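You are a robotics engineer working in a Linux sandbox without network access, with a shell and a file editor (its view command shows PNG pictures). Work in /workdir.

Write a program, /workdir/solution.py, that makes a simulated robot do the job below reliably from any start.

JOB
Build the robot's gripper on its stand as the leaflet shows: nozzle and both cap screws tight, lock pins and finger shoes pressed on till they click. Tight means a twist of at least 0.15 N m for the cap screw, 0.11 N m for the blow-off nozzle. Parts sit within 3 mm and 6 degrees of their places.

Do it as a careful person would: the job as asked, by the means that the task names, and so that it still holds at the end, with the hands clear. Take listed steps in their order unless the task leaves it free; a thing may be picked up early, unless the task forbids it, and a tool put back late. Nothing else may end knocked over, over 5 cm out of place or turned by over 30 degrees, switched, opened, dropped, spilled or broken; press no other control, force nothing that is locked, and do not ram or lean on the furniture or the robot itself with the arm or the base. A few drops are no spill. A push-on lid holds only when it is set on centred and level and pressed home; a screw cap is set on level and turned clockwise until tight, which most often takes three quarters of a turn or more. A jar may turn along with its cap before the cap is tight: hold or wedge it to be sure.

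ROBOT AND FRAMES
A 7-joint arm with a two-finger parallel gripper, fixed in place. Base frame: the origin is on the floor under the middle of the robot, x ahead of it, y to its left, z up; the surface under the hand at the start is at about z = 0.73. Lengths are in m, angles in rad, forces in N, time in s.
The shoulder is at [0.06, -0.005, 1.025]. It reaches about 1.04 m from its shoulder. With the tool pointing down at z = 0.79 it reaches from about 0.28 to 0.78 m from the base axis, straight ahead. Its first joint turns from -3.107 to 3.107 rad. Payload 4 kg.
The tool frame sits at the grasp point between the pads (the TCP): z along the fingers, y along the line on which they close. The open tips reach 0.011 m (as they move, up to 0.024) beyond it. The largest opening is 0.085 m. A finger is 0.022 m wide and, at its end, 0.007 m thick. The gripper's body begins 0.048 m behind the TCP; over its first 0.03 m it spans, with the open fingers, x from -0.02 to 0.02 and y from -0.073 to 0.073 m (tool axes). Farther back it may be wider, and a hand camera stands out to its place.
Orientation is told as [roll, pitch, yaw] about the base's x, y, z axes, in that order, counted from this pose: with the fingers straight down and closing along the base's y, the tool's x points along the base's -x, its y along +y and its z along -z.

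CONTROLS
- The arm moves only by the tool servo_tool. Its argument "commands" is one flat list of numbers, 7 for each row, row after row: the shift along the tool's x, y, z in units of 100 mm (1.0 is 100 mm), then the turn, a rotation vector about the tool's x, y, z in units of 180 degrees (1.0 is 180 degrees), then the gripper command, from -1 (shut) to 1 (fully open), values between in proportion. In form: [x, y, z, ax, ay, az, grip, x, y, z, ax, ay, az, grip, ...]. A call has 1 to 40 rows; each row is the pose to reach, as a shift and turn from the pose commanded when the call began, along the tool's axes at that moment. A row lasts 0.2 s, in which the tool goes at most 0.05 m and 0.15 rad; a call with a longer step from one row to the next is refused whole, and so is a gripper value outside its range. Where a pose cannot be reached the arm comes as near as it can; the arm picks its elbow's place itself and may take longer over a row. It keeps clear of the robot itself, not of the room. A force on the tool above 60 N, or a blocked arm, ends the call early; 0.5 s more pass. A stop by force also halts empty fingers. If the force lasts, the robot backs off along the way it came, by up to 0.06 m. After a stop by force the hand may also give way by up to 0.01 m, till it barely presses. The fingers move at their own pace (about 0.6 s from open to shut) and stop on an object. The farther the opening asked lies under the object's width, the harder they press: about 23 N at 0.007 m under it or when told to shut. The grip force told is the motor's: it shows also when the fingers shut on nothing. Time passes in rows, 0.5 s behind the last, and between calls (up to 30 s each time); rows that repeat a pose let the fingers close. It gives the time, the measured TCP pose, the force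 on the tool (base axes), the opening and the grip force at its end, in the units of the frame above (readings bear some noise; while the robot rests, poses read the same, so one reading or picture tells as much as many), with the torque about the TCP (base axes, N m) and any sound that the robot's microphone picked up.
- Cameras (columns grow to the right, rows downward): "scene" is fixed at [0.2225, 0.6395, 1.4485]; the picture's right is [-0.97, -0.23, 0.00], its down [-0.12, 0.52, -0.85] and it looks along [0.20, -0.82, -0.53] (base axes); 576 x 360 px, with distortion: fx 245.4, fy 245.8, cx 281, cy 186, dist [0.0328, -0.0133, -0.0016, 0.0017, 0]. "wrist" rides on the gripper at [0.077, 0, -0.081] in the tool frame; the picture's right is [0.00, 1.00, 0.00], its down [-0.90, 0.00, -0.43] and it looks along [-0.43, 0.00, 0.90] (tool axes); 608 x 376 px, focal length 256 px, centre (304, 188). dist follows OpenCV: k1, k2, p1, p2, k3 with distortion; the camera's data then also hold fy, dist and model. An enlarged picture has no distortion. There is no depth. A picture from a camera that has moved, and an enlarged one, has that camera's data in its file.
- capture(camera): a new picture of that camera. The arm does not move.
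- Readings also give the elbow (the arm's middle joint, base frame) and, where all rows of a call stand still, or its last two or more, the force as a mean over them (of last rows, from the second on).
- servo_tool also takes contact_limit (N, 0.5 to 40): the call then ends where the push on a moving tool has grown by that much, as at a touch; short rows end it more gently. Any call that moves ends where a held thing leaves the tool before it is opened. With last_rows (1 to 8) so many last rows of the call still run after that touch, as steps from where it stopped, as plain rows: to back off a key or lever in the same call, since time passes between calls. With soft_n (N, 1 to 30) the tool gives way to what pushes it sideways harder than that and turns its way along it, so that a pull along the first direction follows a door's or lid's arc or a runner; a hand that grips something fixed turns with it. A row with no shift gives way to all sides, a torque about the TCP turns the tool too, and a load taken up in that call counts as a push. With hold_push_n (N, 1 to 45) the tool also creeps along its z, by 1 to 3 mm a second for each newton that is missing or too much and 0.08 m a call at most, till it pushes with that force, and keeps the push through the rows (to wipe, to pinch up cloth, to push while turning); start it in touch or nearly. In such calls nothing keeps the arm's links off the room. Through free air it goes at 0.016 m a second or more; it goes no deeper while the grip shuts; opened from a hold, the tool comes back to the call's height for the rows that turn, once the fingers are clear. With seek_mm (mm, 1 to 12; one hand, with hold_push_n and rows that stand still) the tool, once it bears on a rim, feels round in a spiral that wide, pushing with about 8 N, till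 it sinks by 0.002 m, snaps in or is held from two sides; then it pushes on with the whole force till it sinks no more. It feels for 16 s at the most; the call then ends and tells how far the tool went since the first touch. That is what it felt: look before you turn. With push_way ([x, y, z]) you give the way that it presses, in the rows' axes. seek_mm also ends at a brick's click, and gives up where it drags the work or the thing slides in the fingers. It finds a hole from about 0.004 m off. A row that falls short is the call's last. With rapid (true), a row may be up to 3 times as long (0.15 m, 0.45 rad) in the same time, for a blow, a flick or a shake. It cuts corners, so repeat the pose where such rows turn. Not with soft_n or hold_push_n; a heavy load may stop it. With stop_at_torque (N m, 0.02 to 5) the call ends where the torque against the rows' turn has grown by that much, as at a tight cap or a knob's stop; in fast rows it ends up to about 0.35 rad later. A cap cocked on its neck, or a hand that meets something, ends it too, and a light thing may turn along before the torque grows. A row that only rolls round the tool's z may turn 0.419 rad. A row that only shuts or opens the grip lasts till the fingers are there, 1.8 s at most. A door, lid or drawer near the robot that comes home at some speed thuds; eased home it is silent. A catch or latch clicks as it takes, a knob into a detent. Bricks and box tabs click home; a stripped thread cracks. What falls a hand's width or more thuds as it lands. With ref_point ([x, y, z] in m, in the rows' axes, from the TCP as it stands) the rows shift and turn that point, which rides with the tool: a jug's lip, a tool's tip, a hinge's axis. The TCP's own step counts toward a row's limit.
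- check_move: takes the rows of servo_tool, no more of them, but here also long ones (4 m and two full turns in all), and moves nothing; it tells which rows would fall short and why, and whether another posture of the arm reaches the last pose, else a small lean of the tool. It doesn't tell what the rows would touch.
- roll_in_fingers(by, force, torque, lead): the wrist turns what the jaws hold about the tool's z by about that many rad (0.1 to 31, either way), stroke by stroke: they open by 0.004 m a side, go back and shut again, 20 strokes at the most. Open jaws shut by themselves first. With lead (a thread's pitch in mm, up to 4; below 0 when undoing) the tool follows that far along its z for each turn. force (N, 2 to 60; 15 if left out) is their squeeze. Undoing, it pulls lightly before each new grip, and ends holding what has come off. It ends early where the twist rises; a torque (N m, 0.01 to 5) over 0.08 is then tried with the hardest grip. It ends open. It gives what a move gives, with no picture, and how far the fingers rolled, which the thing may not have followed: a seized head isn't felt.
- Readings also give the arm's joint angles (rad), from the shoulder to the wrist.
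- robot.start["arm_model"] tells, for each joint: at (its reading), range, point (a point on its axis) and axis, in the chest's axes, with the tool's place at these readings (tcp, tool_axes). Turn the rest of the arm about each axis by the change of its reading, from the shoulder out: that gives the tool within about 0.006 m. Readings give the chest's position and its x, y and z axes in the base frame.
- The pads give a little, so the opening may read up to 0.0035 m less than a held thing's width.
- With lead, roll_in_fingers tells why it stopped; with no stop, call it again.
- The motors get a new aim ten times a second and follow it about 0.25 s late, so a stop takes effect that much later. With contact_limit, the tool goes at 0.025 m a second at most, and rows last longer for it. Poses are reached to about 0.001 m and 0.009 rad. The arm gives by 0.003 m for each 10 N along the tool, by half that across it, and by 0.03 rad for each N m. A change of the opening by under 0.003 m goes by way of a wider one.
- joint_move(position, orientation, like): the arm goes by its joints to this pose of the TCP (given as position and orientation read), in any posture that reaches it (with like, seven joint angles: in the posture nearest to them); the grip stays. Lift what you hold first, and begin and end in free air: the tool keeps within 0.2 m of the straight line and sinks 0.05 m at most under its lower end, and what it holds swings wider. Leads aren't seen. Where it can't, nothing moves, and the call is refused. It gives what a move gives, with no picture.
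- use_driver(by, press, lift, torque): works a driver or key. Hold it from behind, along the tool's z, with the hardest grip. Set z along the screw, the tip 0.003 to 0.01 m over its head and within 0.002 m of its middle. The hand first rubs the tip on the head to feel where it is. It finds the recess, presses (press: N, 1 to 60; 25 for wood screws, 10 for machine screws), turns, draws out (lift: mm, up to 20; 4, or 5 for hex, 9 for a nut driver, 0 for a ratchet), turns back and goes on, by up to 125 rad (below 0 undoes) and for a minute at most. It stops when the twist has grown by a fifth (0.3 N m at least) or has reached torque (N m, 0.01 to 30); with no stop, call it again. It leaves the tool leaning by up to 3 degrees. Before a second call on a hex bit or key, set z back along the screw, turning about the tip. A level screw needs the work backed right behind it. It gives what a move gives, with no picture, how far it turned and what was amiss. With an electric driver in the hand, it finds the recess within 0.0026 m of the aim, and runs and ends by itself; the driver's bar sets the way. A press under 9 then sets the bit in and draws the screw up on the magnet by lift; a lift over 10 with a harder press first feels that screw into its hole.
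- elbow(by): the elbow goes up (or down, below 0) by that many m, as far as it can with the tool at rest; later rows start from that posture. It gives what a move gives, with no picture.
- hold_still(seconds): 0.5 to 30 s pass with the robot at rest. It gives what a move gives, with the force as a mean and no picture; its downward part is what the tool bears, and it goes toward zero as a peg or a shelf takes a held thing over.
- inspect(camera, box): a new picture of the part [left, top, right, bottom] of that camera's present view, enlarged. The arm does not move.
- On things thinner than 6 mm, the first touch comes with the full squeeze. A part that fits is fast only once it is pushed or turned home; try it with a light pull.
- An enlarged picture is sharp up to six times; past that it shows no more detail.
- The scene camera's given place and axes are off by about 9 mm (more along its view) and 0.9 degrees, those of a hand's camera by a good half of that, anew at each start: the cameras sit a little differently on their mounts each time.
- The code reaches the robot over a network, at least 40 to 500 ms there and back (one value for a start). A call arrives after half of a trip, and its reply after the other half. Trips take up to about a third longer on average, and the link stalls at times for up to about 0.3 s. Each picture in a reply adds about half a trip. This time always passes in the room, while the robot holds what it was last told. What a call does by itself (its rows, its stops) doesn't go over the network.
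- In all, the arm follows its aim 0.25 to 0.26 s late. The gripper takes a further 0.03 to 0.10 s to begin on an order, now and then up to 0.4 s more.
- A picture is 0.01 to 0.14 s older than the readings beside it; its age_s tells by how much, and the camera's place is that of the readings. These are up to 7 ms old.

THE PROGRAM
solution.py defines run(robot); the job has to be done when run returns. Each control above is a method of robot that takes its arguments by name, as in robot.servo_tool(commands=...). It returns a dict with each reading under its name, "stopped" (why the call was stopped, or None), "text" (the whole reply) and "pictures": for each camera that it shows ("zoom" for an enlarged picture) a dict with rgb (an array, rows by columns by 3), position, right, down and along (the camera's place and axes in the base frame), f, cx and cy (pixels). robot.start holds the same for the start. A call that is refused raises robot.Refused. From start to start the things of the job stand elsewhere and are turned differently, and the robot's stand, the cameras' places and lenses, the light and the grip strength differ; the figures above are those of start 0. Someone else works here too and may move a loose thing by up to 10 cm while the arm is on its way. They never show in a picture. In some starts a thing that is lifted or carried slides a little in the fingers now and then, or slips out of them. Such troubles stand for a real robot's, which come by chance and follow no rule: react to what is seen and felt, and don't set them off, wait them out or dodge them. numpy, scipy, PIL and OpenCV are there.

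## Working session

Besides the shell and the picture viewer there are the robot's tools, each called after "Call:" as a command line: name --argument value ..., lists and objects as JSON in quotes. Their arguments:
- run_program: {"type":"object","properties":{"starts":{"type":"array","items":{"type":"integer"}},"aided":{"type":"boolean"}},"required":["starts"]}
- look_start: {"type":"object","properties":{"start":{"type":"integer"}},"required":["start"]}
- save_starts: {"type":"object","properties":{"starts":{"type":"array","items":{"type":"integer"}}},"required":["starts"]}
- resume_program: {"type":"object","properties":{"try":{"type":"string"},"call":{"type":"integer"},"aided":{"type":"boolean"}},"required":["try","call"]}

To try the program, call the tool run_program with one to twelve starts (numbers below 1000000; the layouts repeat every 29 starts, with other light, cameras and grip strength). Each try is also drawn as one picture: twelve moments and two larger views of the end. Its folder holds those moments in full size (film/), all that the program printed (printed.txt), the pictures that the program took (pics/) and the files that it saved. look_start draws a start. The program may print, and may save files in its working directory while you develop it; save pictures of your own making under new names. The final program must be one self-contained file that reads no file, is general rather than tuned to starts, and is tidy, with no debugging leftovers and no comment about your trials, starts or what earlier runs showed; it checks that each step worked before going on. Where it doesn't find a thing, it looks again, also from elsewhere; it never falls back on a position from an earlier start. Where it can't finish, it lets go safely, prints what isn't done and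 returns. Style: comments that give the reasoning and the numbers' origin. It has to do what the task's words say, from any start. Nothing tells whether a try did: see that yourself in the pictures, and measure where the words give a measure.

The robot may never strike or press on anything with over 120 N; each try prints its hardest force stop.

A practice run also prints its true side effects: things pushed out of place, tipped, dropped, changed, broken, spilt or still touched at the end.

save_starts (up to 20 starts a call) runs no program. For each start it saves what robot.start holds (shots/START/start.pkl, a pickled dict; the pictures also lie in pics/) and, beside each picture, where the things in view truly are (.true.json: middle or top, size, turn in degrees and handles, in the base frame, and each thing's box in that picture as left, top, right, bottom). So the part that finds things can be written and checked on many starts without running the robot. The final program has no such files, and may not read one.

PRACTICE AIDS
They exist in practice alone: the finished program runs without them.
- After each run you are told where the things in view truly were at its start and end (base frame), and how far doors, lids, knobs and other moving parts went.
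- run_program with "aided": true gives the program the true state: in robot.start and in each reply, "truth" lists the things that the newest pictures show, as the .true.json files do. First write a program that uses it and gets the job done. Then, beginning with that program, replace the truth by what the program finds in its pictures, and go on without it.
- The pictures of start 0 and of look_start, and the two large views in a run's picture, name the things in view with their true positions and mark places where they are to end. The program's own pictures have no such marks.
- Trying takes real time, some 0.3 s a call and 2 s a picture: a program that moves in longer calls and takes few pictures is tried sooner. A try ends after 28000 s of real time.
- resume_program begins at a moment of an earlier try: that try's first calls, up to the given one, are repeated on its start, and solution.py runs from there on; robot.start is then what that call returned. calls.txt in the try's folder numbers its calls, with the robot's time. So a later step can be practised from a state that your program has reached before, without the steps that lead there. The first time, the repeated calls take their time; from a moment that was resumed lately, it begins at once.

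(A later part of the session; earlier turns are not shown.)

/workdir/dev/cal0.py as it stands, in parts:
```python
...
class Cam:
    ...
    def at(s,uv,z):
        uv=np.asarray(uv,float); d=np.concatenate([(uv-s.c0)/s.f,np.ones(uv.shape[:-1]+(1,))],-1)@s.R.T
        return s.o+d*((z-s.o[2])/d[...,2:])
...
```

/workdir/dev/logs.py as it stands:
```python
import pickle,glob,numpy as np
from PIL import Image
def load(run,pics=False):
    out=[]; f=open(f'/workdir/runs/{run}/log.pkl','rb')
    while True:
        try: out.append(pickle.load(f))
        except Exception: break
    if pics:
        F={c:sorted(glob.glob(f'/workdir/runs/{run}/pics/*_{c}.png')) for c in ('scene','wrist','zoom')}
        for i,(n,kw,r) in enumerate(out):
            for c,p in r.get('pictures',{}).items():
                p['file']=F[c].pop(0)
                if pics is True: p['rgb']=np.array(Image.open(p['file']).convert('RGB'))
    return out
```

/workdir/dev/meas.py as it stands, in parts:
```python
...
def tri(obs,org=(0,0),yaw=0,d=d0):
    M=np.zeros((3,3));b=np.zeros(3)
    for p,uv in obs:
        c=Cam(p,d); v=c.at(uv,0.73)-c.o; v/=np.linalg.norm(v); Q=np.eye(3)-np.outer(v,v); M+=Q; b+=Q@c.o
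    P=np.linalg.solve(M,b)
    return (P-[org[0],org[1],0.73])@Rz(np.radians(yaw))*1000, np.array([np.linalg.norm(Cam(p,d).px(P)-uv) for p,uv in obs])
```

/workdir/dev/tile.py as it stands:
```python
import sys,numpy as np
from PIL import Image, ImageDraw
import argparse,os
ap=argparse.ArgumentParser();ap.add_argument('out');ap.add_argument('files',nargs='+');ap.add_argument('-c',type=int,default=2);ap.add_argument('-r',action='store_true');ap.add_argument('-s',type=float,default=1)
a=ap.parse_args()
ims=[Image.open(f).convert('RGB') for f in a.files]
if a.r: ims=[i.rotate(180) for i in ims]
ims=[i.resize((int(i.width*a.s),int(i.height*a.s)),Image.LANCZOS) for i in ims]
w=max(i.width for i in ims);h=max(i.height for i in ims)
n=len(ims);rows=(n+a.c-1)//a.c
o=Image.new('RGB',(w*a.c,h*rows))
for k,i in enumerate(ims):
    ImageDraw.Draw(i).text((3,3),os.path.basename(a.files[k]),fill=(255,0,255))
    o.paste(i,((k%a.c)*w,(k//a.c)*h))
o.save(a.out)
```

Call:
run_program --starts '[20,21,22,23,24,25,27,28,6,7,8,9]' --aided true

```text
start 20: the program ran to its end; ended at 105 s after 63 calls; force stops 0; side effects: none; picture: runs/016_start20/film.png
truly, at the start (base frame, m): adapter plate middle [0.339, -0.299, 0.737], turned 47.0 degrees; gripper body middle [0.13, -0.722, 0.756], turned 144.0 degrees; steel dowel middle [0.507, -0.411, 0.753], turned -63.0 degrees; jaw sensor middle [0.467, -0.397, 0.761], turned 179.0 degrees; gripper finger middle [0.22, -0.673, 0.758], turned 149.0 degrees; steel dowel middle [0.328, -0.309, 0.742], turned 138.0 degrees; jaw sensor middle [0.331, -0.247, 0.751], turned 37.0 degrees; gripper finger middle [0.438, -0.588, 0.758], turned 94.0 degrees; cap screw middle [0.579, -0.135, 0.743], turned -164.0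 degrees; lock pin middle [0.489, -0.242, 0.747], turned 34.0 degrees; finger shoe middle [0.534, -0.277, 0.767], turned 135.0 degrees; cap screw middle [0.452, -0.297, 0.743], turned 152.0 degrees; lock pin middle [0.738, -0.374, 0.747], turned 82.0 degrees; finger shoe middle [0.615, -0.26, 0.767], turned 110.0 degrees; blow-off nozzle middle [0.581, -0.342, 0.788], turned -135.0 degrees; t-handle hex key middle [0.363, -0.695, 0.796], turned -135.0 degrees
truly, at the end (base frame, m): adapter plate middle [0.339, -0.299, 0.737], turned 47.0 degrees; gripper body middle [0.13, -0.722, 0.756], turned 144.0 degrees; steel dowel middle [0.507, -0.411, 0.753], turned -63.0 degrees; jaw sensor middle [0.467, -0.397, 0.761], turned 179.0 degrees; gripper finger middle [0.22, -0.673, 0.758], turned 149.0 degrees; steel dowel middle [0.328, -0.309, 0.742], turned 138.0 degrees; jaw sensor middle [0.331, -0.247, 0.751], turned 37.0 degrees; gripper finger middle [0.438, -0.588, 0.758], turned 94.0 degrees; cap screw middle [0.579, -0.135, 0.743], turned -164.0 degrees; lock pin middle [0.489, -0.242, 0.747], turned 34.0 degrees; finger shoe middle [0.534, -0.277, 0.767], turned 135.0 degrees; cap screw middle [0.452, -0.297, 0.743], turned 152.0 degrees; lock pin middle [0.738, -0.374, 0.747], turned 82.0 degrees; finger shoe middle [0.615, -0.26, 0.767], turned 110.0 degrees; blow-off nozzle middle [0.581, -0.342, 0.788], turned -135.0 degrees; tablet computer middle [0.951, -0.322, 0.734], turned -129.0 degrees

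start 21: the program ran to its end; ended at 93 s after 63 calls; force stops 0; side effects: none; picture: runs/016_start21/film.png
truly, at the start (base frame, m): adapter plate middle [0.39, -0.21, 0.737], turned -144.0 degrees; gripper body middle [0.637, -0.408, 0.756], turned -80.0 degrees; steel dowel middle [0.497, 0.114, 0.743], turned -51.0 degrees; jaw sensor middle [0.51, -0.014, 0.751], turned -2.0 degrees; gripper finger middle [0.786, -0.19, 0.758], turned 66.0 degrees; steel dowel middle [0.626, -0.056, 0.753], turned 91.0 degrees; jaw sensor middle [0.507, 0.084, 0.751], turned 80.0 degrees; gripper finger middle [0.903, -0.452, 0.758], turned -172.0 degrees; cap screw middle [0.711, -0.191, 0.743], turned 64.0 degrees; lock pin middle [0.691, 0.309, 0.747], turned -173.0 degrees; finger shoe middle [0.606, 0.207, 0.767], turned 99.0 degrees; cap screw middle [0.632, -0.183, 0.753], turned -122.0 degrees; lock pin middle [0.588, 0.025, 0.747], turned -13.0 degrees; finger shoe middle [0.604, 0.104, 0.767], turned 134.0 degrees; blow-off nozzle middle [0.653, 0.069, 0.788], turned -90.0 degrees; t-handle hex key middle [0.748, -0.335, 0.796], turned -90.0 degrees
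truly, at the end (base frame, m): adapter plate middle [0.39, -0.21, 0.737], turned -144.0 degrees; gripper body middle [0.637, -0.408, 0.756], turned -80.0 degrees; steel dowel middle [0.497, 0.114, 0.743], turned -51.0 degrees; jaw sensor middle [0.51, -0.014, 0.751], turned -2.0 degrees; gripper finger middle [0.786, -0.19, 0.758], turned 66.0 degrees; steel dowel middle [0.626, -0.056, 0.753], turned 91.0 degrees; jaw sensor middle [0.507, 0.084, 0.751], turned 80.0 degrees; gripper finger middle [0.903, -0.452, 0.758], turned -172.0 degrees; cap screw middle [0.711, -0.191, 0.743], turned 64.0 degrees; lock pin middle [0.691, 0.309, 0.747], turned -173.0 degrees; finger shoe middle [0.606, 0.207, 0.767], turned 99.0 degrees; cap screw middle [0.632, -0.183, 0.753], turned -122.0 degrees; lock pin middle [0.588, 0.025, 0.747], turned -13.0 degrees; finger shoe middle [0.604, 0.104, 0.767], turned 134.0 degrees; blow-off nozzle middle [0.653, 0.069, 0.788], turned -90.0 degrees; tablet computer middle [0.9, 0.345, 0.734], turned -84.0 degrees

start 22: the program ran to its end; ended at 94 s after 61 calls; force stops 0; side effects: none; picture: runs/016_start22/film.png
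truly, at the start (base frame, m): adapter plate middle [0.439, -0.344, 0.737], turned 91.0 degrees; gripper body middle [0.707, -0.351, 0.756], turned -58.0 degrees; steel dowel middle [0.74, 0.265, 0.743], turned 60.0 degrees; jaw sensor middle [0.514, 0.301, 0.751], turned -107.0 degrees; gripper finger middle [0.432, -0.052, 0.758], turned 117.0 degrees; steel dowel middle [0.616, 0.422, 0.743], turned -25.0 degrees; jaw sensor middle [0.714, 0.318, 0.738], turned 112.0 degrees; gripper finger middle [0.544, -0.104, 0.758], turned 0.0 degrees; cap screw middle [0.702, 0.077, 0.743], turned -58.0 degrees; lock pin middle [0.698, 0.006, 0.747], turned -7.0 degrees; finger shoe middle [0.553, 0.258, 0.767], turned 145.0 degrees; cap screw middle [0.53, 0.171, 0.743], turned 28.0 degrees; lock pin middle [0.502, 0.085, 0.747], turned 129.0 degrees; finger shoe middle [0.613, 0.242, 0.767], turned 110.0 degrees; blow-off nozzle middle [0.653, 0.219, 0.788], turned -90.0 degrees; t-handle hex key middle [0.748, -0.185, 0.796], turned -90.0 degrees
truly, at the end (base frame, m): adapter plate middle [0.439, -0.344, 0.737], turned 91.0 degrees; gripper body middle [0.707, -0.351, 0.756], turned -58.0 degrees; steel dowel middle [0.74, 0.265, 0.743], turned 60.0 degrees; jaw sensor middle [0.514, 0.301, 0.751], turned -107.0 degrees; gripper finger middle [0.432, -0.052, 0.758], turned 117.0 degrees; steel dowel middle [0.616, 0.422, 0.743], turned -25.0 degrees; jaw sensor middle [0.714, 0.318, 0.738], turned 112.0 degrees; gripper finger middle [0.544, -0.104, 0.758], turned 0.0 degrees; cap screw middle [0.702, 0.077, 0.743], turned -58.0 degrees; lock pin middle [0.698, 0.006, 0.747], turned -7.0 degrees; finger shoe middle [0.553, 0.258, 0.767], turned 145.0 degrees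; lock pin middle [0.502, 0.085, 0.747], turned 129.0 degrees; finger shoe middle [0.613, 0.242, 0.767], turned 110.0 degrees; blow-off nozzle middle [0.653, 0.219, 0.788], turned -90.0 degrees; tablet computer middle [0.9, 0.495, 0.734], turned -84.0 degrees; leaflet middle [0.953, 0.163, 0.863], turned -94.0 degrees

start 23: the program ran to its end; ended at 101 s after 59 calls; force stops 0; side effects: none; picture: runs/016_start23/film.png
truly, at the start (base frame, m): adapter plate middle [0.473, -0.045, 0.737], turned -77.0 degrees; gripper body middle [0.616, -0.259, 0.756], turned -32.0 degrees; steel dowel middle [0.727, 0.307, 0.743], turned 156.0 degrees; jaw sensor middle [0.53, 0.025, 0.751], turned -136.0 degrees; gripper finger middle [0.713, -0.408, 0.758], turned 170.0 degrees; steel dowel middle [0.719, 0.25, 0.743], turned -27.0 degrees; jaw sensor middle [0.486, 0.195, 0.751], turned 6.0 degrees; gripper finger middle [0.477, -0.417, 0.758], turned -41.0 degrees; cap screw middle [0.457, -0.009, 0.757], turned 110.0 degrees; lock pin middle [0.486, 0.097, 0.747], turned -145.0 degrees; finger shoe middle [0.61, 0.283, 0.767], turned 105.0 degrees; lock pin middle [0.724, 0.159, 0.747], turned 92.0 degrees; finger shoe middle [0.557, 0.221, 0.767], turned -163.0 degrees; blow-off nozzle middle [0.653, 0.219, 0.788], turned -90.0 degrees
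truly, at the end (base frame, m): adapter plate middle [0.473, -0.045, 0.737], turned -77.0 degrees; gripper body middle [0.616, -0.259, 0.756], turned -32.0 degrees; steel dowel middle [0.727, 0.307, 0.743], turned 156.0 degrees; jaw sensor middle [0.53, 0.025, 0.751], turned -136.0 degrees; gripper finger middle [0.713, -0.408, 0.758], turned 170.0 degrees; steel dowel middle [0.719, 0.25, 0.743], turned -27.0 degrees; jaw sensor middle [0.486, 0.195, 0.751], turned 6.0 degrees; gripper finger middle [0.477, -0.417, 0.758], turned -41.0 degrees; cap screw middle [0.457, -0.009, 0.757], turned 110.0 degrees; lock pin middle [0.486, 0.097, 0.747], turned -145.0 degrees; finger shoe middle [0.61, 0.283, 0.767], turned 105.0 degrees; cap screw middle [0.773, -0.014, 0.743], turned -20.0 degrees; lock pin middle [0.724, 0.159, 0.747], turned 92.0 degrees; finger shoe middle [0.557, 0.221, 0.767], turned -163.0 degrees; blow-off nozzle middle [0.653, 0.219, 0.788], turned -90.0 degrees; tablet computer middle [0.9, 0.495, 0.734], turned -84.0 degrees

start 24: the program ran to its end; ended at 78 s after 61 calls; force stops 0; side effects: none; picture: runs/016_start24/film.png
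truly, at the start (base frame, m): adapter plate middle [0.505, -0.268, 0.737], turned -174.0 degrees; gripper body middle [0.607, -0.119, 0.756], turned -63.0 degrees; steel dowel middle [0.595, 0.156, 0.743], turned -26.0 degrees; jaw sensor middle [0.789, -0.032, 0.751], turned -8.0 degrees; gripper finger middle [0.855, -0.365, 0.758], turned 167.0 degrees; steel dowel middle [0.711, 0.117, 0.743], turned 14.0 degrees; jaw sensor middle [0.73, -0.131, 0.751], turned -134.0 degrees; gripper finger middle [0.838, -0.419, 0.758], turned -50.0 degrees; cap screw middle [0.784, 0.106, 0.743], turned -9.0 degrees; lock pin middle [0.605, 0.081, 0.747], turned 140.0 degrees; finger shoe middle [0.715, 0.254, 0.767], turned -46.0 degrees; cap screw middle [0.555, 0.203, 0.743], turned 122.0 degrees; lock pin middle [0.561, 0.376, 0.747], turned -60.0 degrees; finger shoe middle [0.669, 0.208, 0.767], turned -96.0 degrees; blow-off nozzle middle [0.753, 0.169, 0.788], turned -90.0 degrees; t-handle hex key middle [0.848, -0.235, 0.796], turned -90.0 degrees
truly, at the end (base frame, m): adapter plate middle [0.505, -0.268, 0.737], turned -174.0 degrees; gripper body middle [0.607, -0.119, 0.756], turned -63.0 degrees; steel dowel middle [0.595, 0.156, 0.743], turned -26.0 degrees; jaw sensor middle [0.789, -0.032, 0.751], turned -8.0 degrees; gripper finger middle [0.855, -0.365, 0.758], turned 167.0 degrees; steel dowel middle [0.711, 0.117, 0.743], turned 14.0 degrees; jaw sensor middle [0.73, -0.131, 0.751], turned -134.0 degrees; gripper finger middle [0.838, -0.419, 0.758], turned -50.0 degrees; cap screw middle [0.784, 0.106, 0.743], turned -9.0 degrees; lock pin middle [0.605, 0.081, 0.747], turned 140.0 degrees; finger shoe middle [0.715, 0.254, 0.767], turned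 -46.0 degrees; cap screw middle [0.555, 0.203, 0.743], turned 122.0 degrees; lock pin middle [0.561, 0.376, 0.747], turned -60.0 degrees; finger shoe middle [0.669, 0.208, 0.767], turned -96.0 degrees; blow-off nozzle middle [0.753, 0.169, 0.788], turned -90.0 degrees; tablet computer middle [1.0, 0.445, 0.734], turned -84.0 degrees

start 25: the program ran to its end; ended at 77 s after 59 calls; force stops 0; side effects: none; picture: runs/016_start25/film.png
truly, at the start (base frame, m): adapter plate middle [0.546, -0.375, 0.737], turned 81.0 degrees; gripper body middle [0.667, -0.166, 0.756], turned -107.0 degrees; steel dowel middle [0.739, 0.162, 0.743], turned -71.0 degrees; jaw sensor middle [0.526, 0.087, 0.751], turned 23.0 degrees; gripper finger middle [0.558, -0.15, 0.758], turned -143.0 degrees; steel dowel middle [0.527, -0.009, 0.743], turned -3.0 degrees; jaw sensor middle [0.63, 0.152, 0.751], turned 28.0 degrees; gripper finger middle [0.764, -0.273, 0.758], turned -70.0 degrees; cap screw middle [0.614, 0.099, 0.745], turned 46.0 degrees; lock pin middle [0.71, 0.05, 0.747], turned 169.0 degrees; finger shoe middle [0.642, 0.328, 0.767], turned -61.0 degrees; cap screw middle [0.58, -0.099, 0.743], turned 154.0 degrees; lock pin middle [0.73, 0.199, 0.747], turned 138.0 degrees; finger shoe middle [0.589, 0.269, 0.767], turned 148.0 degrees; blow-off nozzle middle [0.653, 0.219, 0.788], turned -90.0 degrees; t-handle hex key middle [0.748, -0.185, 0.796], turned -90.0 degrees
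truly, at the end (base frame, m): adapter plate middle [0.546, -0.375, 0.737], turned 81.0 degrees; gripper body middle [0.667, -0.166, 0.756], turned -107.0 degrees; steel dowel middle [0.739, 0.162, 0.743], turned -71.0 degrees; jaw sensor middle [0.526, 0.087, 0.751], turned 23.0 degrees; gripper finger middle [0.558, -0.15, 0.758], turned -143.0 degrees; jaw sensor middle [0.63, 0.152, 0.751], turned 28.0 degrees; gripper finger middle [0.764, -0.273, 0.758], turned -70.0 degrees; cap screw middle [0.614, 0.099, 0.745], turned 46.0 degrees; lock pin middle [0.71, 0.05, 0.747], turned 169.0 degrees; finger shoe middle [0.642, 0.328, 0.767], turned -61.0 degrees; lock pin middle [0.73, 0.199, 0.747], turned 138.0 degrees; finger shoe middle [0.589, 0.269, 0.767], turned 148.0 degrees; blow-off nozzle middle [0.653, 0.219, 0.788], turned -90.0 degrees; leaflet middle [0.932, 0.153, 0.863], turned -93.0 degrees; tablet computer middle [0.9, 0.495, 0.734], turned -84.0 degrees

start 27: the program ran to its end; ended at 87 s after 61 calls; force stops 0; side effects: none; picture: runs/016_start27/film.png
truly, at the start (base frame, m): adapter plate middle [0.488, -0.235, 0.737], turned -83.0 degrees; gripper body middle [0.692, -0.029, 0.758], turned -97.0 degrees; steel dowel middle [0.589, 0.388, 0.743], turned -140.0 degrees; jaw sensor middle [0.482, 0.272, 0.738], turned -99.0 degrees; gripper finger middle [0.641, -0.443, 0.758], turned -35.0 degrees; steel dowel middle [0.459, 0.218, 0.743], turned -75.0 degrees; jaw sensor middle [0.694, 0.199, 0.751], turned -151.0 degrees; gripper finger middle [0.493, 0.01, 0.758], turned 63.0 degrees; cap screw middle [0.596, -0.089, 0.753], turned 134.0 degrees; lock pin middle [0.409, 0.091, 0.747], turned 7.0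 degrees; finger shoe middle [0.617, 0.264, 0.767], turned -100.0 degrees; cap screw middle [0.493, -0.104, 0.743], turned 6.0 degrees; lock pin middle [0.542, -0.026, 0.747], turned -92.0 degrees; finger shoe middle [0.651, 0.203, 0.767], turned -85.0 degrees; blow-off nozzle middle [0.653, 0.169, 0.788], turned -90.0 degrees; t-handle hex key middle [0.748, -0.235, 0.796], turned -90.0 degrees
truly, at the end (base frame, m): adapter plate middle [0.488, -0.235, 0.737], turned -83.0 degrees; gripper body middle [0.692, -0.029, 0.758], turned -97.0 degrees; steel dowel middle [0.589, 0.388, 0.743], turned -140.0 degrees; jaw sensor middle [0.482, 0.272, 0.738], turned -99.0 degrees; gripper finger middle [0.641, -0.443, 0.758], turned -35.0 degrees; steel dowel middle [0.459, 0.218, 0.743], turned -75.0 degrees; jaw sensor middle [0.694, 0.199, 0.751], turned -151.0 degrees; gripper finger middle [0.493, 0.01, 0.758], turned 63.0 degrees; cap screw middle [0.596, -0.089, 0.753], turned 134.0 degrees; lock pin middle [0.409, 0.091, 0.747], turned 7.0 degrees; finger shoe middle [0.617, 0.264, 0.767], turned -100.0 degrees; cap screw middle [0.493, -0.104, 0.743], turned 6.0 degrees; lock pin middle [0.542, -0.026, 0.747], turned -92.0 degrees; finger shoe middle [0.651, 0.203, 0.767], turned -85.0 degrees; blow-off nozzle middle [0.653, 0.169, 0.788], turned -90.0 degrees; tablet computer middle [0.9, 0.445, 0.734], turned -84.0 degrees

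start 28: the program ran to its end; ended at 90 s after 61 calls; force stops 0; side effects: none; picture: runs/016_start28/film.png
truly, at the start (base frame, m): adapter plate middle [0.535, -0.312, 0.737], turned -98.0 degrees; gripper body middle [0.833, -0.067, 0.756], turned -88.0 degrees; steel dowel middle [0.646, 0.342, 0.743], turned -109.0 degrees; jaw sensor middle [0.562, -0.12, 0.751], turned -105.0 degrees; gripper finger middle [0.656, -0.231, 0.758], turned 17.0 degrees; jaw sensor middle [0.603, 0.061, 0.751], turned -103.0 degrees; gripper finger middle [0.737, -0.269, 0.758], turned 81.0 degrees; cap screw middle [0.683, -0.102, 0.753], turned 157.0 degrees; lock pin middle [0.785, 0.084, 0.756], turned 115.0 degrees; finger shoe middle [0.744, 0.228, 0.767], turned -121.0 degrees; cap screw middle [0.698, -0.185, 0.735], turned 46.0 degrees; lock pin middle [0.724, 0.286, 0.756], turned -80.0 degrees; finger shoe middle [0.679, 0.133, 0.767], turned -154.0 degrees; blow-off nozzle middle [0.753, 0.119, 0.788], turned -90.0 degrees; t-handle hex key middle [0.848, -0.285, 0.796], turned -90.0 degrees
truly, at the end (base frame, m): adapter plate middle [0.535, -0.312, 0.737], turned -98.0 degrees; gripper body middle [0.833, -0.067, 0.756], turned -88.0 degrees; steel dowel middle [0.646, 0.342, 0.743], turned -109.0 degrees; jaw sensor middle [0.562, -0.12, 0.751], turned -105.0 degrees; gripper finger middle [0.656, -0.231, 0.758], turned 17.0 degrees; steel dowel middle [0.762, -0.055, 0.753], turned -117.0 degrees; jaw sensor middle [0.603, 0.061, 0.751], turned -103.0 degrees; gripper finger middle [0.737, -0.269, 0.758], turned 81.0 degrees; cap screw middle [0.683, -0.102, 0.753], turned 157.0 degrees; lock pin middle [0.785, 0.084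, 0.756], turned 115.0 degrees; finger shoe middle [0.744, 0.228, 0.767], turned -121.0 degrees; lock pin middle [0.724, 0.286, 0.756], turned -80.0 degrees; finger shoe middle [0.679, 0.133, 0.767], turned -154.0 degrees; blow-off nozzle middle [0.753, 0.119, 0.788], turned -90.0 degrees; tablet computer middle [1.0, 0.395, 0.734], turned -84.0 degrees; leaflet middle [0.988, -0.053, 0.863], turned -89.0 degrees

start 6: the program ran to its end; ended at 82 s after 59 calls; force stops 0; side effects: none; picture: runs/016_start6/film.png
truly, at the start (base frame, m): adapter plate middle [0.529, -0.187, 0.737], turned -178.0 degrees; gripper body middle [0.627, -0.443, 0.756], turned -25.0 degrees; steel dowel middle [0.498, 0.062, 0.743], turned 142.0 degrees; jaw sensor middle [0.605, 0.15, 0.751], turned 33.0 degrees; gripper finger middle [0.661, -0.132, 0.758], turned -103.0 degrees; steel dowel middle [0.477, 0.121, 0.743], turned 170.0 degrees; jaw sensor middle [0.568, 0.42, 0.751], turned -35.0 degrees; gripper finger middle [0.701, -0.322, 0.758], turned -114.0 degrees; cap screw middle [0.731, 0.161, 0.743], turned -151.0 degrees; lock pin middle [0.668, 0.132, 0.758], turned -111.0 degrees; finger shoe middle [0.588, 0.218, 0.767], turned -140.0 degrees; cap screw middle [0.614, 0.109, 0.753], turned -44.0 degrees; lock pin middle [0.477, 0.452, 0.738], turned 23.0 degrees; finger shoe middle [0.623, 0.314, 0.767], turned 163.0 degrees; blow-off nozzle middle [0.653, 0.219, 0.788], turned -90.0 degrees
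truly, at the end (base frame, m): adapter plate middle [0.529, -0.187, 0.737], turned -178.0 degrees; gripper body middle [0.627, -0.443, 0.756], turned -25.0 degrees; steel dowel middle [0.498, 0.062, 0.743], turned 142.0 degrees; jaw sensor middle [0.605, 0.15, 0.751], turned 33.0 degrees; gripper finger middle [0.661, -0.132, 0.758], turned -103.0 degrees; steel dowel middle [0.477, 0.121, 0.743], turned 170.0 degrees; jaw sensor middle [0.568, 0.42, 0.751], turned -35.0 degrees; gripper finger middle [0.701, -0.322, 0.758], turned -114.0 degrees; cap screw middle [0.731, 0.161, 0.743], turned -151.0 degrees; lock pin middle [0.668, 0.132, 0.758], turned -111.0 degrees; finger shoe middle [0.588, 0.218, 0.767], turned -140.0 degrees; cap screw middle [0.614, 0.109, 0.753], turned -44.0 degrees; lock pin middle [0.477, 0.452, 0.738], turned 23.0 degrees; finger shoe middle [0.623, 0.314, 0.767], turned 163.0 degrees; blow-off nozzle middle [0.653, 0.219, 0.788], turned -90.0 degrees; tablet computer middle [0.9, 0.495, 0.734], turned -84.0 degrees
short (np.float64(4.400521357155261), np.float64(0.007035813411418105))

start 7: the program ran to its end; ended at 79 s after 59 calls; force stops 0; side effects: none; picture: runs/016_start7/film.png
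truly, at the start (base frame, m): adapter plate middle [0.736, 0.031, 0.737], turned 107.0 degrees; gripper body middle [0.618, -0.211, 0.756], turned 55.0 degrees; jaw sensor middle [0.567, -0.037, 0.748], turned 70.0 degrees; gripper finger middle [0.479, -0.093, 0.758], turned -93.0 degrees; steel dowel middle [0.74, 0.274, 0.743], turned -79.0 degrees; jaw sensor middle [0.697, 0.386, 0.751], turned -150.0 degrees; gripper finger middle [0.731, -0.376, 0.758], turned -55.0 degrees; cap screw middle [0.701, 0.251, 0.735], turned 139.0 degrees; lock pin middle [0.53, 0.407, 0.747], turned -157.0 degrees; finger shoe middle [0.644, 0.33, 0.767], turned -23.0 degrees; cap screw middle [0.637, -0.01, 0.753], turned 58.0 degrees; lock pin middle [0.46, 0.416, 0.747], turned -174.0 degrees; finger shoe middle [0.584, 0.308, 0.767], turned -30.0 degrees; blow-off nozzle middle [0.653, 0.219, 0.788], turned -90.0 degrees; t-handle hex key middle [0.748, -0.185, 0.796], turned -90.0 degrees
truly, at the end (base frame, m): adapter plate middle [0.736, 0.031, 0.737], turned 107.0 degrees; gripper body middle [0.618, -0.211, 0.756], turned 55.0 degrees; steel dowel middle [0.658, 0.064, 0.753], turned 61.0 degrees; jaw sensor middle [0.567, -0.037, 0.748], turned 70.0 degrees; gripper finger middle [0.479, -0.093, 0.758], turned -93.0 degrees; steel dowel middle [0.74, 0.274, 0.743], turned -79.0 degrees; jaw sensor middle [0.697, 0.386, 0.751], turned -150.0 degrees; gripper finger middle [0.731, -0.376, 0.758], turned -55.0 degrees; cap screw middle [0.701, 0.251, 0.735], turned 139.0 degrees; lock pin middle [0.53, 0.407, 0.747], turned -157.0 degrees; finger shoe middle [0.644, 0.33, 0.767], turned -23.0 degrees; cap screw middle [0.637, -0.01, 0.753], turned 58.0 degrees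; lock pin middle [0.46, 0.416, 0.747], turned -174.0 degrees; finger shoe middle [0.584, 0.308, 0.767], turned -30.0 degrees; blow-off nozzle middle [0.653, 0.219, 0.788], turned -90.0 degrees; tablet computer middle [0.9, 0.495, 0.734], turned -84.0 degrees

start 8: the program ran to its end; ended at 81 s after 63 calls; force stops 0; side effects: none; picture: runs/016_start8/film.png
truly, at the start (base frame, m): adapter plate middle [0.68, -0.364, 0.737], turned -97.0 degrees; gripper body middle [0.713, -0.115, 0.758], turned -128.0 degrees; steel dowel middle [0.772, 0.082, 0.743], turned -51.0 degrees; jaw sensor middle [0.53, 0.414, 0.751], turned -61.0 degrees; gripper finger middle [0.764, -0.44, 0.758], turned -28.0 degrees; steel dowel middle [0.653, 0.421, 0.743], turned 53.0 degrees; jaw sensor middle [0.552, 0.018, 0.751], turned 105.0 degrees; gripper finger middle [0.816, -0.311, 0.758], turned 68.0 degrees; cap screw middle [0.528, 0.306, 0.743], turned -99.0 degrees; lock pin middle [0.781, 0.153, 0.738], turned -68.0 degrees; finger shoe middle [0.653, 0.32, 0.767], turned 76.0 degrees; cap screw middle [0.778, 0.197, 0.743], turned 151.0 degrees; lock pin middle [0.769, 0.018, 0.747], turned -16.0 degrees; finger shoe middle [0.707, 0.319, 0.767], turned 176.0 degrees; blow-off nozzle middle [0.703, 0.219, 0.788], turned -90.0 degrees; t-handle hex key middle [0.798, -0.185, 0.796], turned -90.0 degrees
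truly, at the end (base frame, m): adapter plate middle [0.68, -0.364, 0.737], turned -97.0 degrees; gripper body middle [0.713, -0.115, 0.758], turned -128.0 degrees; steel dowel middle [0.772, 0.082, 0.743], turned -51.0 degrees; jaw sensor middle [0.53, 0.414, 0.751], turned -61.0 degrees; steel dowel middle [0.653, 0.421, 0.743], turned 53.0 degrees; jaw sensor middle [0.552, 0.018, 0.751], turned 105.0 degrees; gripper finger middle [0.816, -0.311, 0.758], turned 68.0 degrees; cap screw middle [0.528, 0.306, 0.743], turned -99.0 degrees; lock pin middle [0.781, 0.153, 0.738], turned -68.0 degrees; finger shoe middle [0.653, 0.32, 0.767], turned 76.0 degrees; cap screw middle [0.778, 0.197, 0.743], turned 151.0 degrees; lock pin middle [0.769, 0.018, 0.747], turned -16.0 degrees; finger shoe middle [0.707, 0.319, 0.767], turned 176.0 degrees; blow-off nozzle middle [0.703, 0.219, 0.788], turned -90.0 degrees; tablet computer middle [0.95, 0.495, 0.734], turned -84.0 degrees; leaflet middle [0.964, 0.044, 0.863], turned -92.0 degrees
short (np.float64(5.010338954300213), np.float64(0.008960895437022573))
short (np.float64(5.317840057214834), np.float64(0.010468148105423))

start 9: the program ran to its end; ended at 86 s after 61 calls; force stops 0; side effects: none; picture: runs/016_start9/film.png
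truly, at the start (base frame, m): adapter plate middle [0.448, -0.072, 0.737], turned 127.0 degrees; gripper body middle [0.756, -0.069, 0.756], turned 74.0 degrees; steel dowel middle [0.674, 0.269, 0.743], turned 84.0 degrees; jaw sensor middle [0.5, -0.109, 0.765], turned -66.0 degrees; gripper finger middle [0.386, -0.323, 0.758], turned 69.0 degrees; steel dowel middle [0.468, -0.094, 0.757], turned 82.0 degrees; jaw sensor middle [0.536, -0.065, 0.751], turned 6.0 degrees; gripper finger middle [0.626, -0.461, 0.758], turned 163.0 degrees; cap screw middle [0.644, 0.027, 0.743], turned 37.0 degrees; lock pin middle [0.71, 0.163, 0.738], turned -90.0 degrees; finger shoe middle [0.564, 0.073, 0.767], turned -60.0 degrees; cap screw middle [0.606, 0.003, 0.743], turned -120.0 degrees; lock pin middle [0.644, 0.255, 0.747], turned -87.0 degrees; finger shoe middle [0.619, 0.085, 0.767], turned 171.0 degrees; blow-off nozzle middle [0.653, 0.069, 0.788], turned -90.0 degrees
truly, at the end (base frame, m): adapter plate middle [0.448, -0.072, 0.737], turned 127.0 degrees; gripper body middle [0.756, -0.069, 0.756], turned 74.0 degrees; steel dowel middle [0.674, 0.269, 0.743], turned 84.0 degrees; jaw sensor middle [0.5, -0.109, 0.765], turned -66.0 degrees; gripper finger middle [0.386, -0.323, 0.758], turned 69.0 degrees; steel dowel middle [0.468, -0.094, 0.757], turned 82.0 degrees; jaw sensor middle [0.536, -0.065, 0.751], turned 6.0 degrees; gripper finger middle [0.626, -0.461, 0.758], turned 163.0 degrees; cap screw middle [0.644, 0.027, 0.743], turned 37.0 degrees; lock pin middle [0.71, 0.163, 0.738], turned -90.0 degrees; finger shoe middle [0.564, 0.073, 0.767], turned -60.0 degrees; cap screw middle [0.606, 0.003, 0.743], turned -120.0 degrees; lock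 pin middle [0.644, 0.255, 0.747], turned -87.0 degrees; finger shoe middle [0.619, 0.085, 0.767], turned 171.0 degrees; blow-off nozzle middle [0.653, 0.069, 0.788], turned -90.0 degrees; tablet computer middle [0.9, 0.345, 0.734], turned -84.0 degrees
```

```bash
cd /workdir; cat > dev/m4.py <<'E'
from meas import *
import json
S=(0.6158,-0.0048)
t=B['tray'][0]; c=Cam(t,d0); SR=Rz(-np.pi/2)
def st(P): return (P-[S[0],S[1],0.73])@SR*1000
g=cv2.cvtColor(t['rgb'],cv2.COLOR_RGB2GRAY)
m=((t['rgb'][...,0]>150)&(t['rgb'][...,2]>125)).astype(np.uint8)
cs,h=cv2.findContours(m,cv2.RETR_CCOMP,cv2.CHAIN_APPROX_NONE)
for k in cs:
    if len(k)<25: continue
    P=st(c.at(k[:,0].astype(float),0.758)); lo,hi=P.min(0),P.max(0); print('tray blob',((lo+hi)/2)[:2],(hi-lo)[:2])
for u in ((171,183),(371,183),(472,183),(171,292),(271,292),(371,292),(472,292)): print(u, st(c.at(u,0.758)))
# holder: triangulate bolts
k0,k1=B['key']
print('bolts',tri([(k0,(256,160)),(k1,(267,239))],S,-90),tri([(k0,(366,160)),(k1,(267,129))],S,-90),tri([(k0,(366,238)),(k1,(349,129))],S,-90))
for z in (0.765,0.77):
  c=Cam(k0,d0); print(z,[st(c.at(u,z)) for u in ((235,139),(387,258))])
c=Cam(k0,d0); print('handle',[st(c.at(u,0.851)) for u in ((173,168),(451,235))])
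for f in ('scene','wrist'):
  for t in json.load(open(f'shots/0/pics/000_{f}.true.json'))['things']: 
    if 'key' in t['name'] or 'leaf' in t['name']: print(t)
from logs import load
for s in (20,21,22,23,24,25,27,28,6,7,8,9):
    L=load(f'016_start{s}'); o={}
    for n,k,r in L:
        for t in r.get('truth',[]):
            if t['name'].split()[-1] not in 'plate body dowel sensor finger screw pin shoe'.split(): o[t['name']]=t
    nz=o['blow-off nozzle']; R=Rz(np.radians(nz['yaw'])); S0=np.array(nz['centre'][:2]+[0.73])+R@[0.1738,-0.0372,0]
    print(s,[(n,(np.array(t['centre'])-S0)@R*1000,t['yaw']-nz['yaw']) for n,t in o.items() if 'noz' not in n and 'tabl' not in n])
print(o)
E
python3 dev/m4.py
```

```text
tray blob [-142.8  -66.5] [ 0.  26.1]
tray blob [-346.2  -33.1] [7.5 7.4]
tray blob [-128.4  -22.5] [7.8 7. ]
tray blob [-142.7   -4.4] [ 0.  19.6]
tray blob [-142.7   31.6] [ 0.  20.1]
tray blob [-240.3  -10.2] [193.9 155.3]
tray blob [-149.8  -80.5] [7.8 7.8]
tray blob [-330.2  -80.2] [7.9 7.9]
tray blob [-174.6  -58.5] [8.7 9.2]
tray blob [-218.6  -58.5] [8.7 9.2]
tray blob [-262.3  -58.3] [12.2 12.2]
tray blob [-306.5  -58.3] [12.3 12.2]
tray blob [-306.3  -10.4] [8.3 8.3]
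tray blob [-174.5  -10.5] [13.9 14.4]
tray blob [-218.6  -10.5] [14.  14.4]
tray blob [-261.2  -14.1] [41.5 27.1]
tray blob [-205.9   14.4] [41.9 24.9]
tray blob [-330.2   60.1] [7.9 7.5]
tray blob [-166.6   45.4] [41.9 37.1]
(171, 183) [-306.1  -10.2   28. ]
(371, 183) [-218.6  -10.2   28. ]
(472, 183) [-174.5  -10.3   28. ]
(171, 292) [-306.1  -57.9   28. ]
(271, 292) [-262.3  -57.8   28. ]
(371, 292) [-218.6  -57.8   28. ]
(472, 292) [-174.6  -57.8   28. ]
bolts (array([210.3, 147.7,  35.8]), array([2., 2.])) (array([250.3, 147.6,  33.6]), array([1.4, 1.4])) (array([250.2, 118.6,  33.6]), array([0.1, 0.1]))
0.765 [array([202.5, 154.7,  35. ]), array([257.8, 111.5,  35. ])]
0.77 [array([202.9, 154.4,  40. ]), array([257.3, 111.9,  40. ])]
handle [array([194. , 141.5, 121. ]), array([266. , 124.3, 121. ])]
{'name': 't-handle hex key', 'centre': [0.748, -0.235, 0.796], 'size': [0.072, 0.018, 0.124], 'yaw': -90.0, 'tilt': 0, 'foot_top_z': [0.734, 0.858], 'box': [203, 179, 213, 200]}
{'name': 't-handle hex key', 'centre': [0.748, -0.235, 0.796], 'size': [0.072, 0.018, 0.124], 'yaw': -90.0, 'tilt': 0, 'foot_top_z': [0.734, 0.858], 'box': [256, 261, 305, 310]}
20 [('t-handle hex key', array([230. , 132.7,  66. ]), 0.0), ('leaflet', array([105.5, 302.4, 133. ]), -4.0)]
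21 [('t-handle hex key', array([230.2, 132.2,  66. ]), 0.0), ('leaflet', array([ 72.2, 325.2, 133. ]), 4.0)]
22 [('t-handle hex key', array([230.2, 132.2,  66. ]), 0.0), ('leaflet', array([-117.8,  337.2,  133. ]), -4.0)]
23 [('t-handle hex key', array([230.2, 132.2,  66. ]), 0.0), ('leaflet', array([-58.8, 287.2, 133. ]), 0.0)]
24 [('t-handle hex key', array([230.2, 132.2,  66. ]), 0.0), ('leaflet', array([-48.8, 284.2, 133. ]), -12.0)]
25 [('t-handle hex key', array([230.2, 132.2,  66. ]), 0.0), ('leaflet', array([-107.8,  316.2,  133. ]), -3.0)]
27 [('t-handle hex key', array([230.2, 132.2,  66. ]), 0.0), ('leaflet', array([-50.8, 329.2, 133. ]), -3.0)]
28 [('t-handle hex key', array([230.2, 132.2,  66. ]), 0.0), ('leaflet', array([ -1.8, 272.2, 133. ]), 1.0)]
6 [('t-handle hex key', array([230.2, 132.2,  66. ]), 0.0), ('leaflet', array([ 70.2, 295.2, 133. ]), 5.0)]
7 [('t-handle hex key', array([230.2, 132.2,  66. ]), 0.0), ('leaflet', array([-24.8, 315.2, 133. ]), 2.0)]
8 [('t-handle hex key', array([230.2, 132.2,  66. ]), 0.0), ('leaflet', array([  1.2, 298.2, 133. ]), -2.0)]
9 [('t-handle hex key', array([230.2, 132.2,  66. ]), 0.0), ('leaflet', array([ 67.2, 331.2, 133. ]), 0.0)]
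{'blow-off nozzle': {'name': 'blow-off nozzle', 'centre': [0.653, 0.069, 0.788], 'size': [0.02, 0.02, 0.083], 'yaw': -90.0, 'tilt': 0, 'foot_top_z': [0.747, 0.83]}, 't-handle hex key': {'name': 't-handle hex key', 'centre': [0.748, -0.335, 0.796], 'size': [0.072, 0.018, 0.124], 'yaw': -90.0, 'tilt': 0, 'foot_top_z': [0.734, 0.858]}, 'tablet computer': {'name': 'tablet computer', 'centre': [0.9, 0.345, 0.734], 'size': [0.175, 0.248, 0.008], 'yaw': -84.0, 'tilt': 0, 'foot_top_z': [0.73, 0.738]}, 'leaflet': {'name': 'leaflet', 'centre': [0.947, -0.172, 0.863], 'size': [0.42, 0.193, 0.265], 'yaw': -90.0, 'tilt': 0, 'foot_top_z': [0.73, 0.995]}}
```

```bash
cd /workdir; python3 dev/tile.py pics/a.png $(for s in 20 21 22 23 24 25 27 28 6 7 8 9; do ls runs/016_start$s/pics/*_wrist.png | tail -1; done) -c 3
```

```text
(no output)
```

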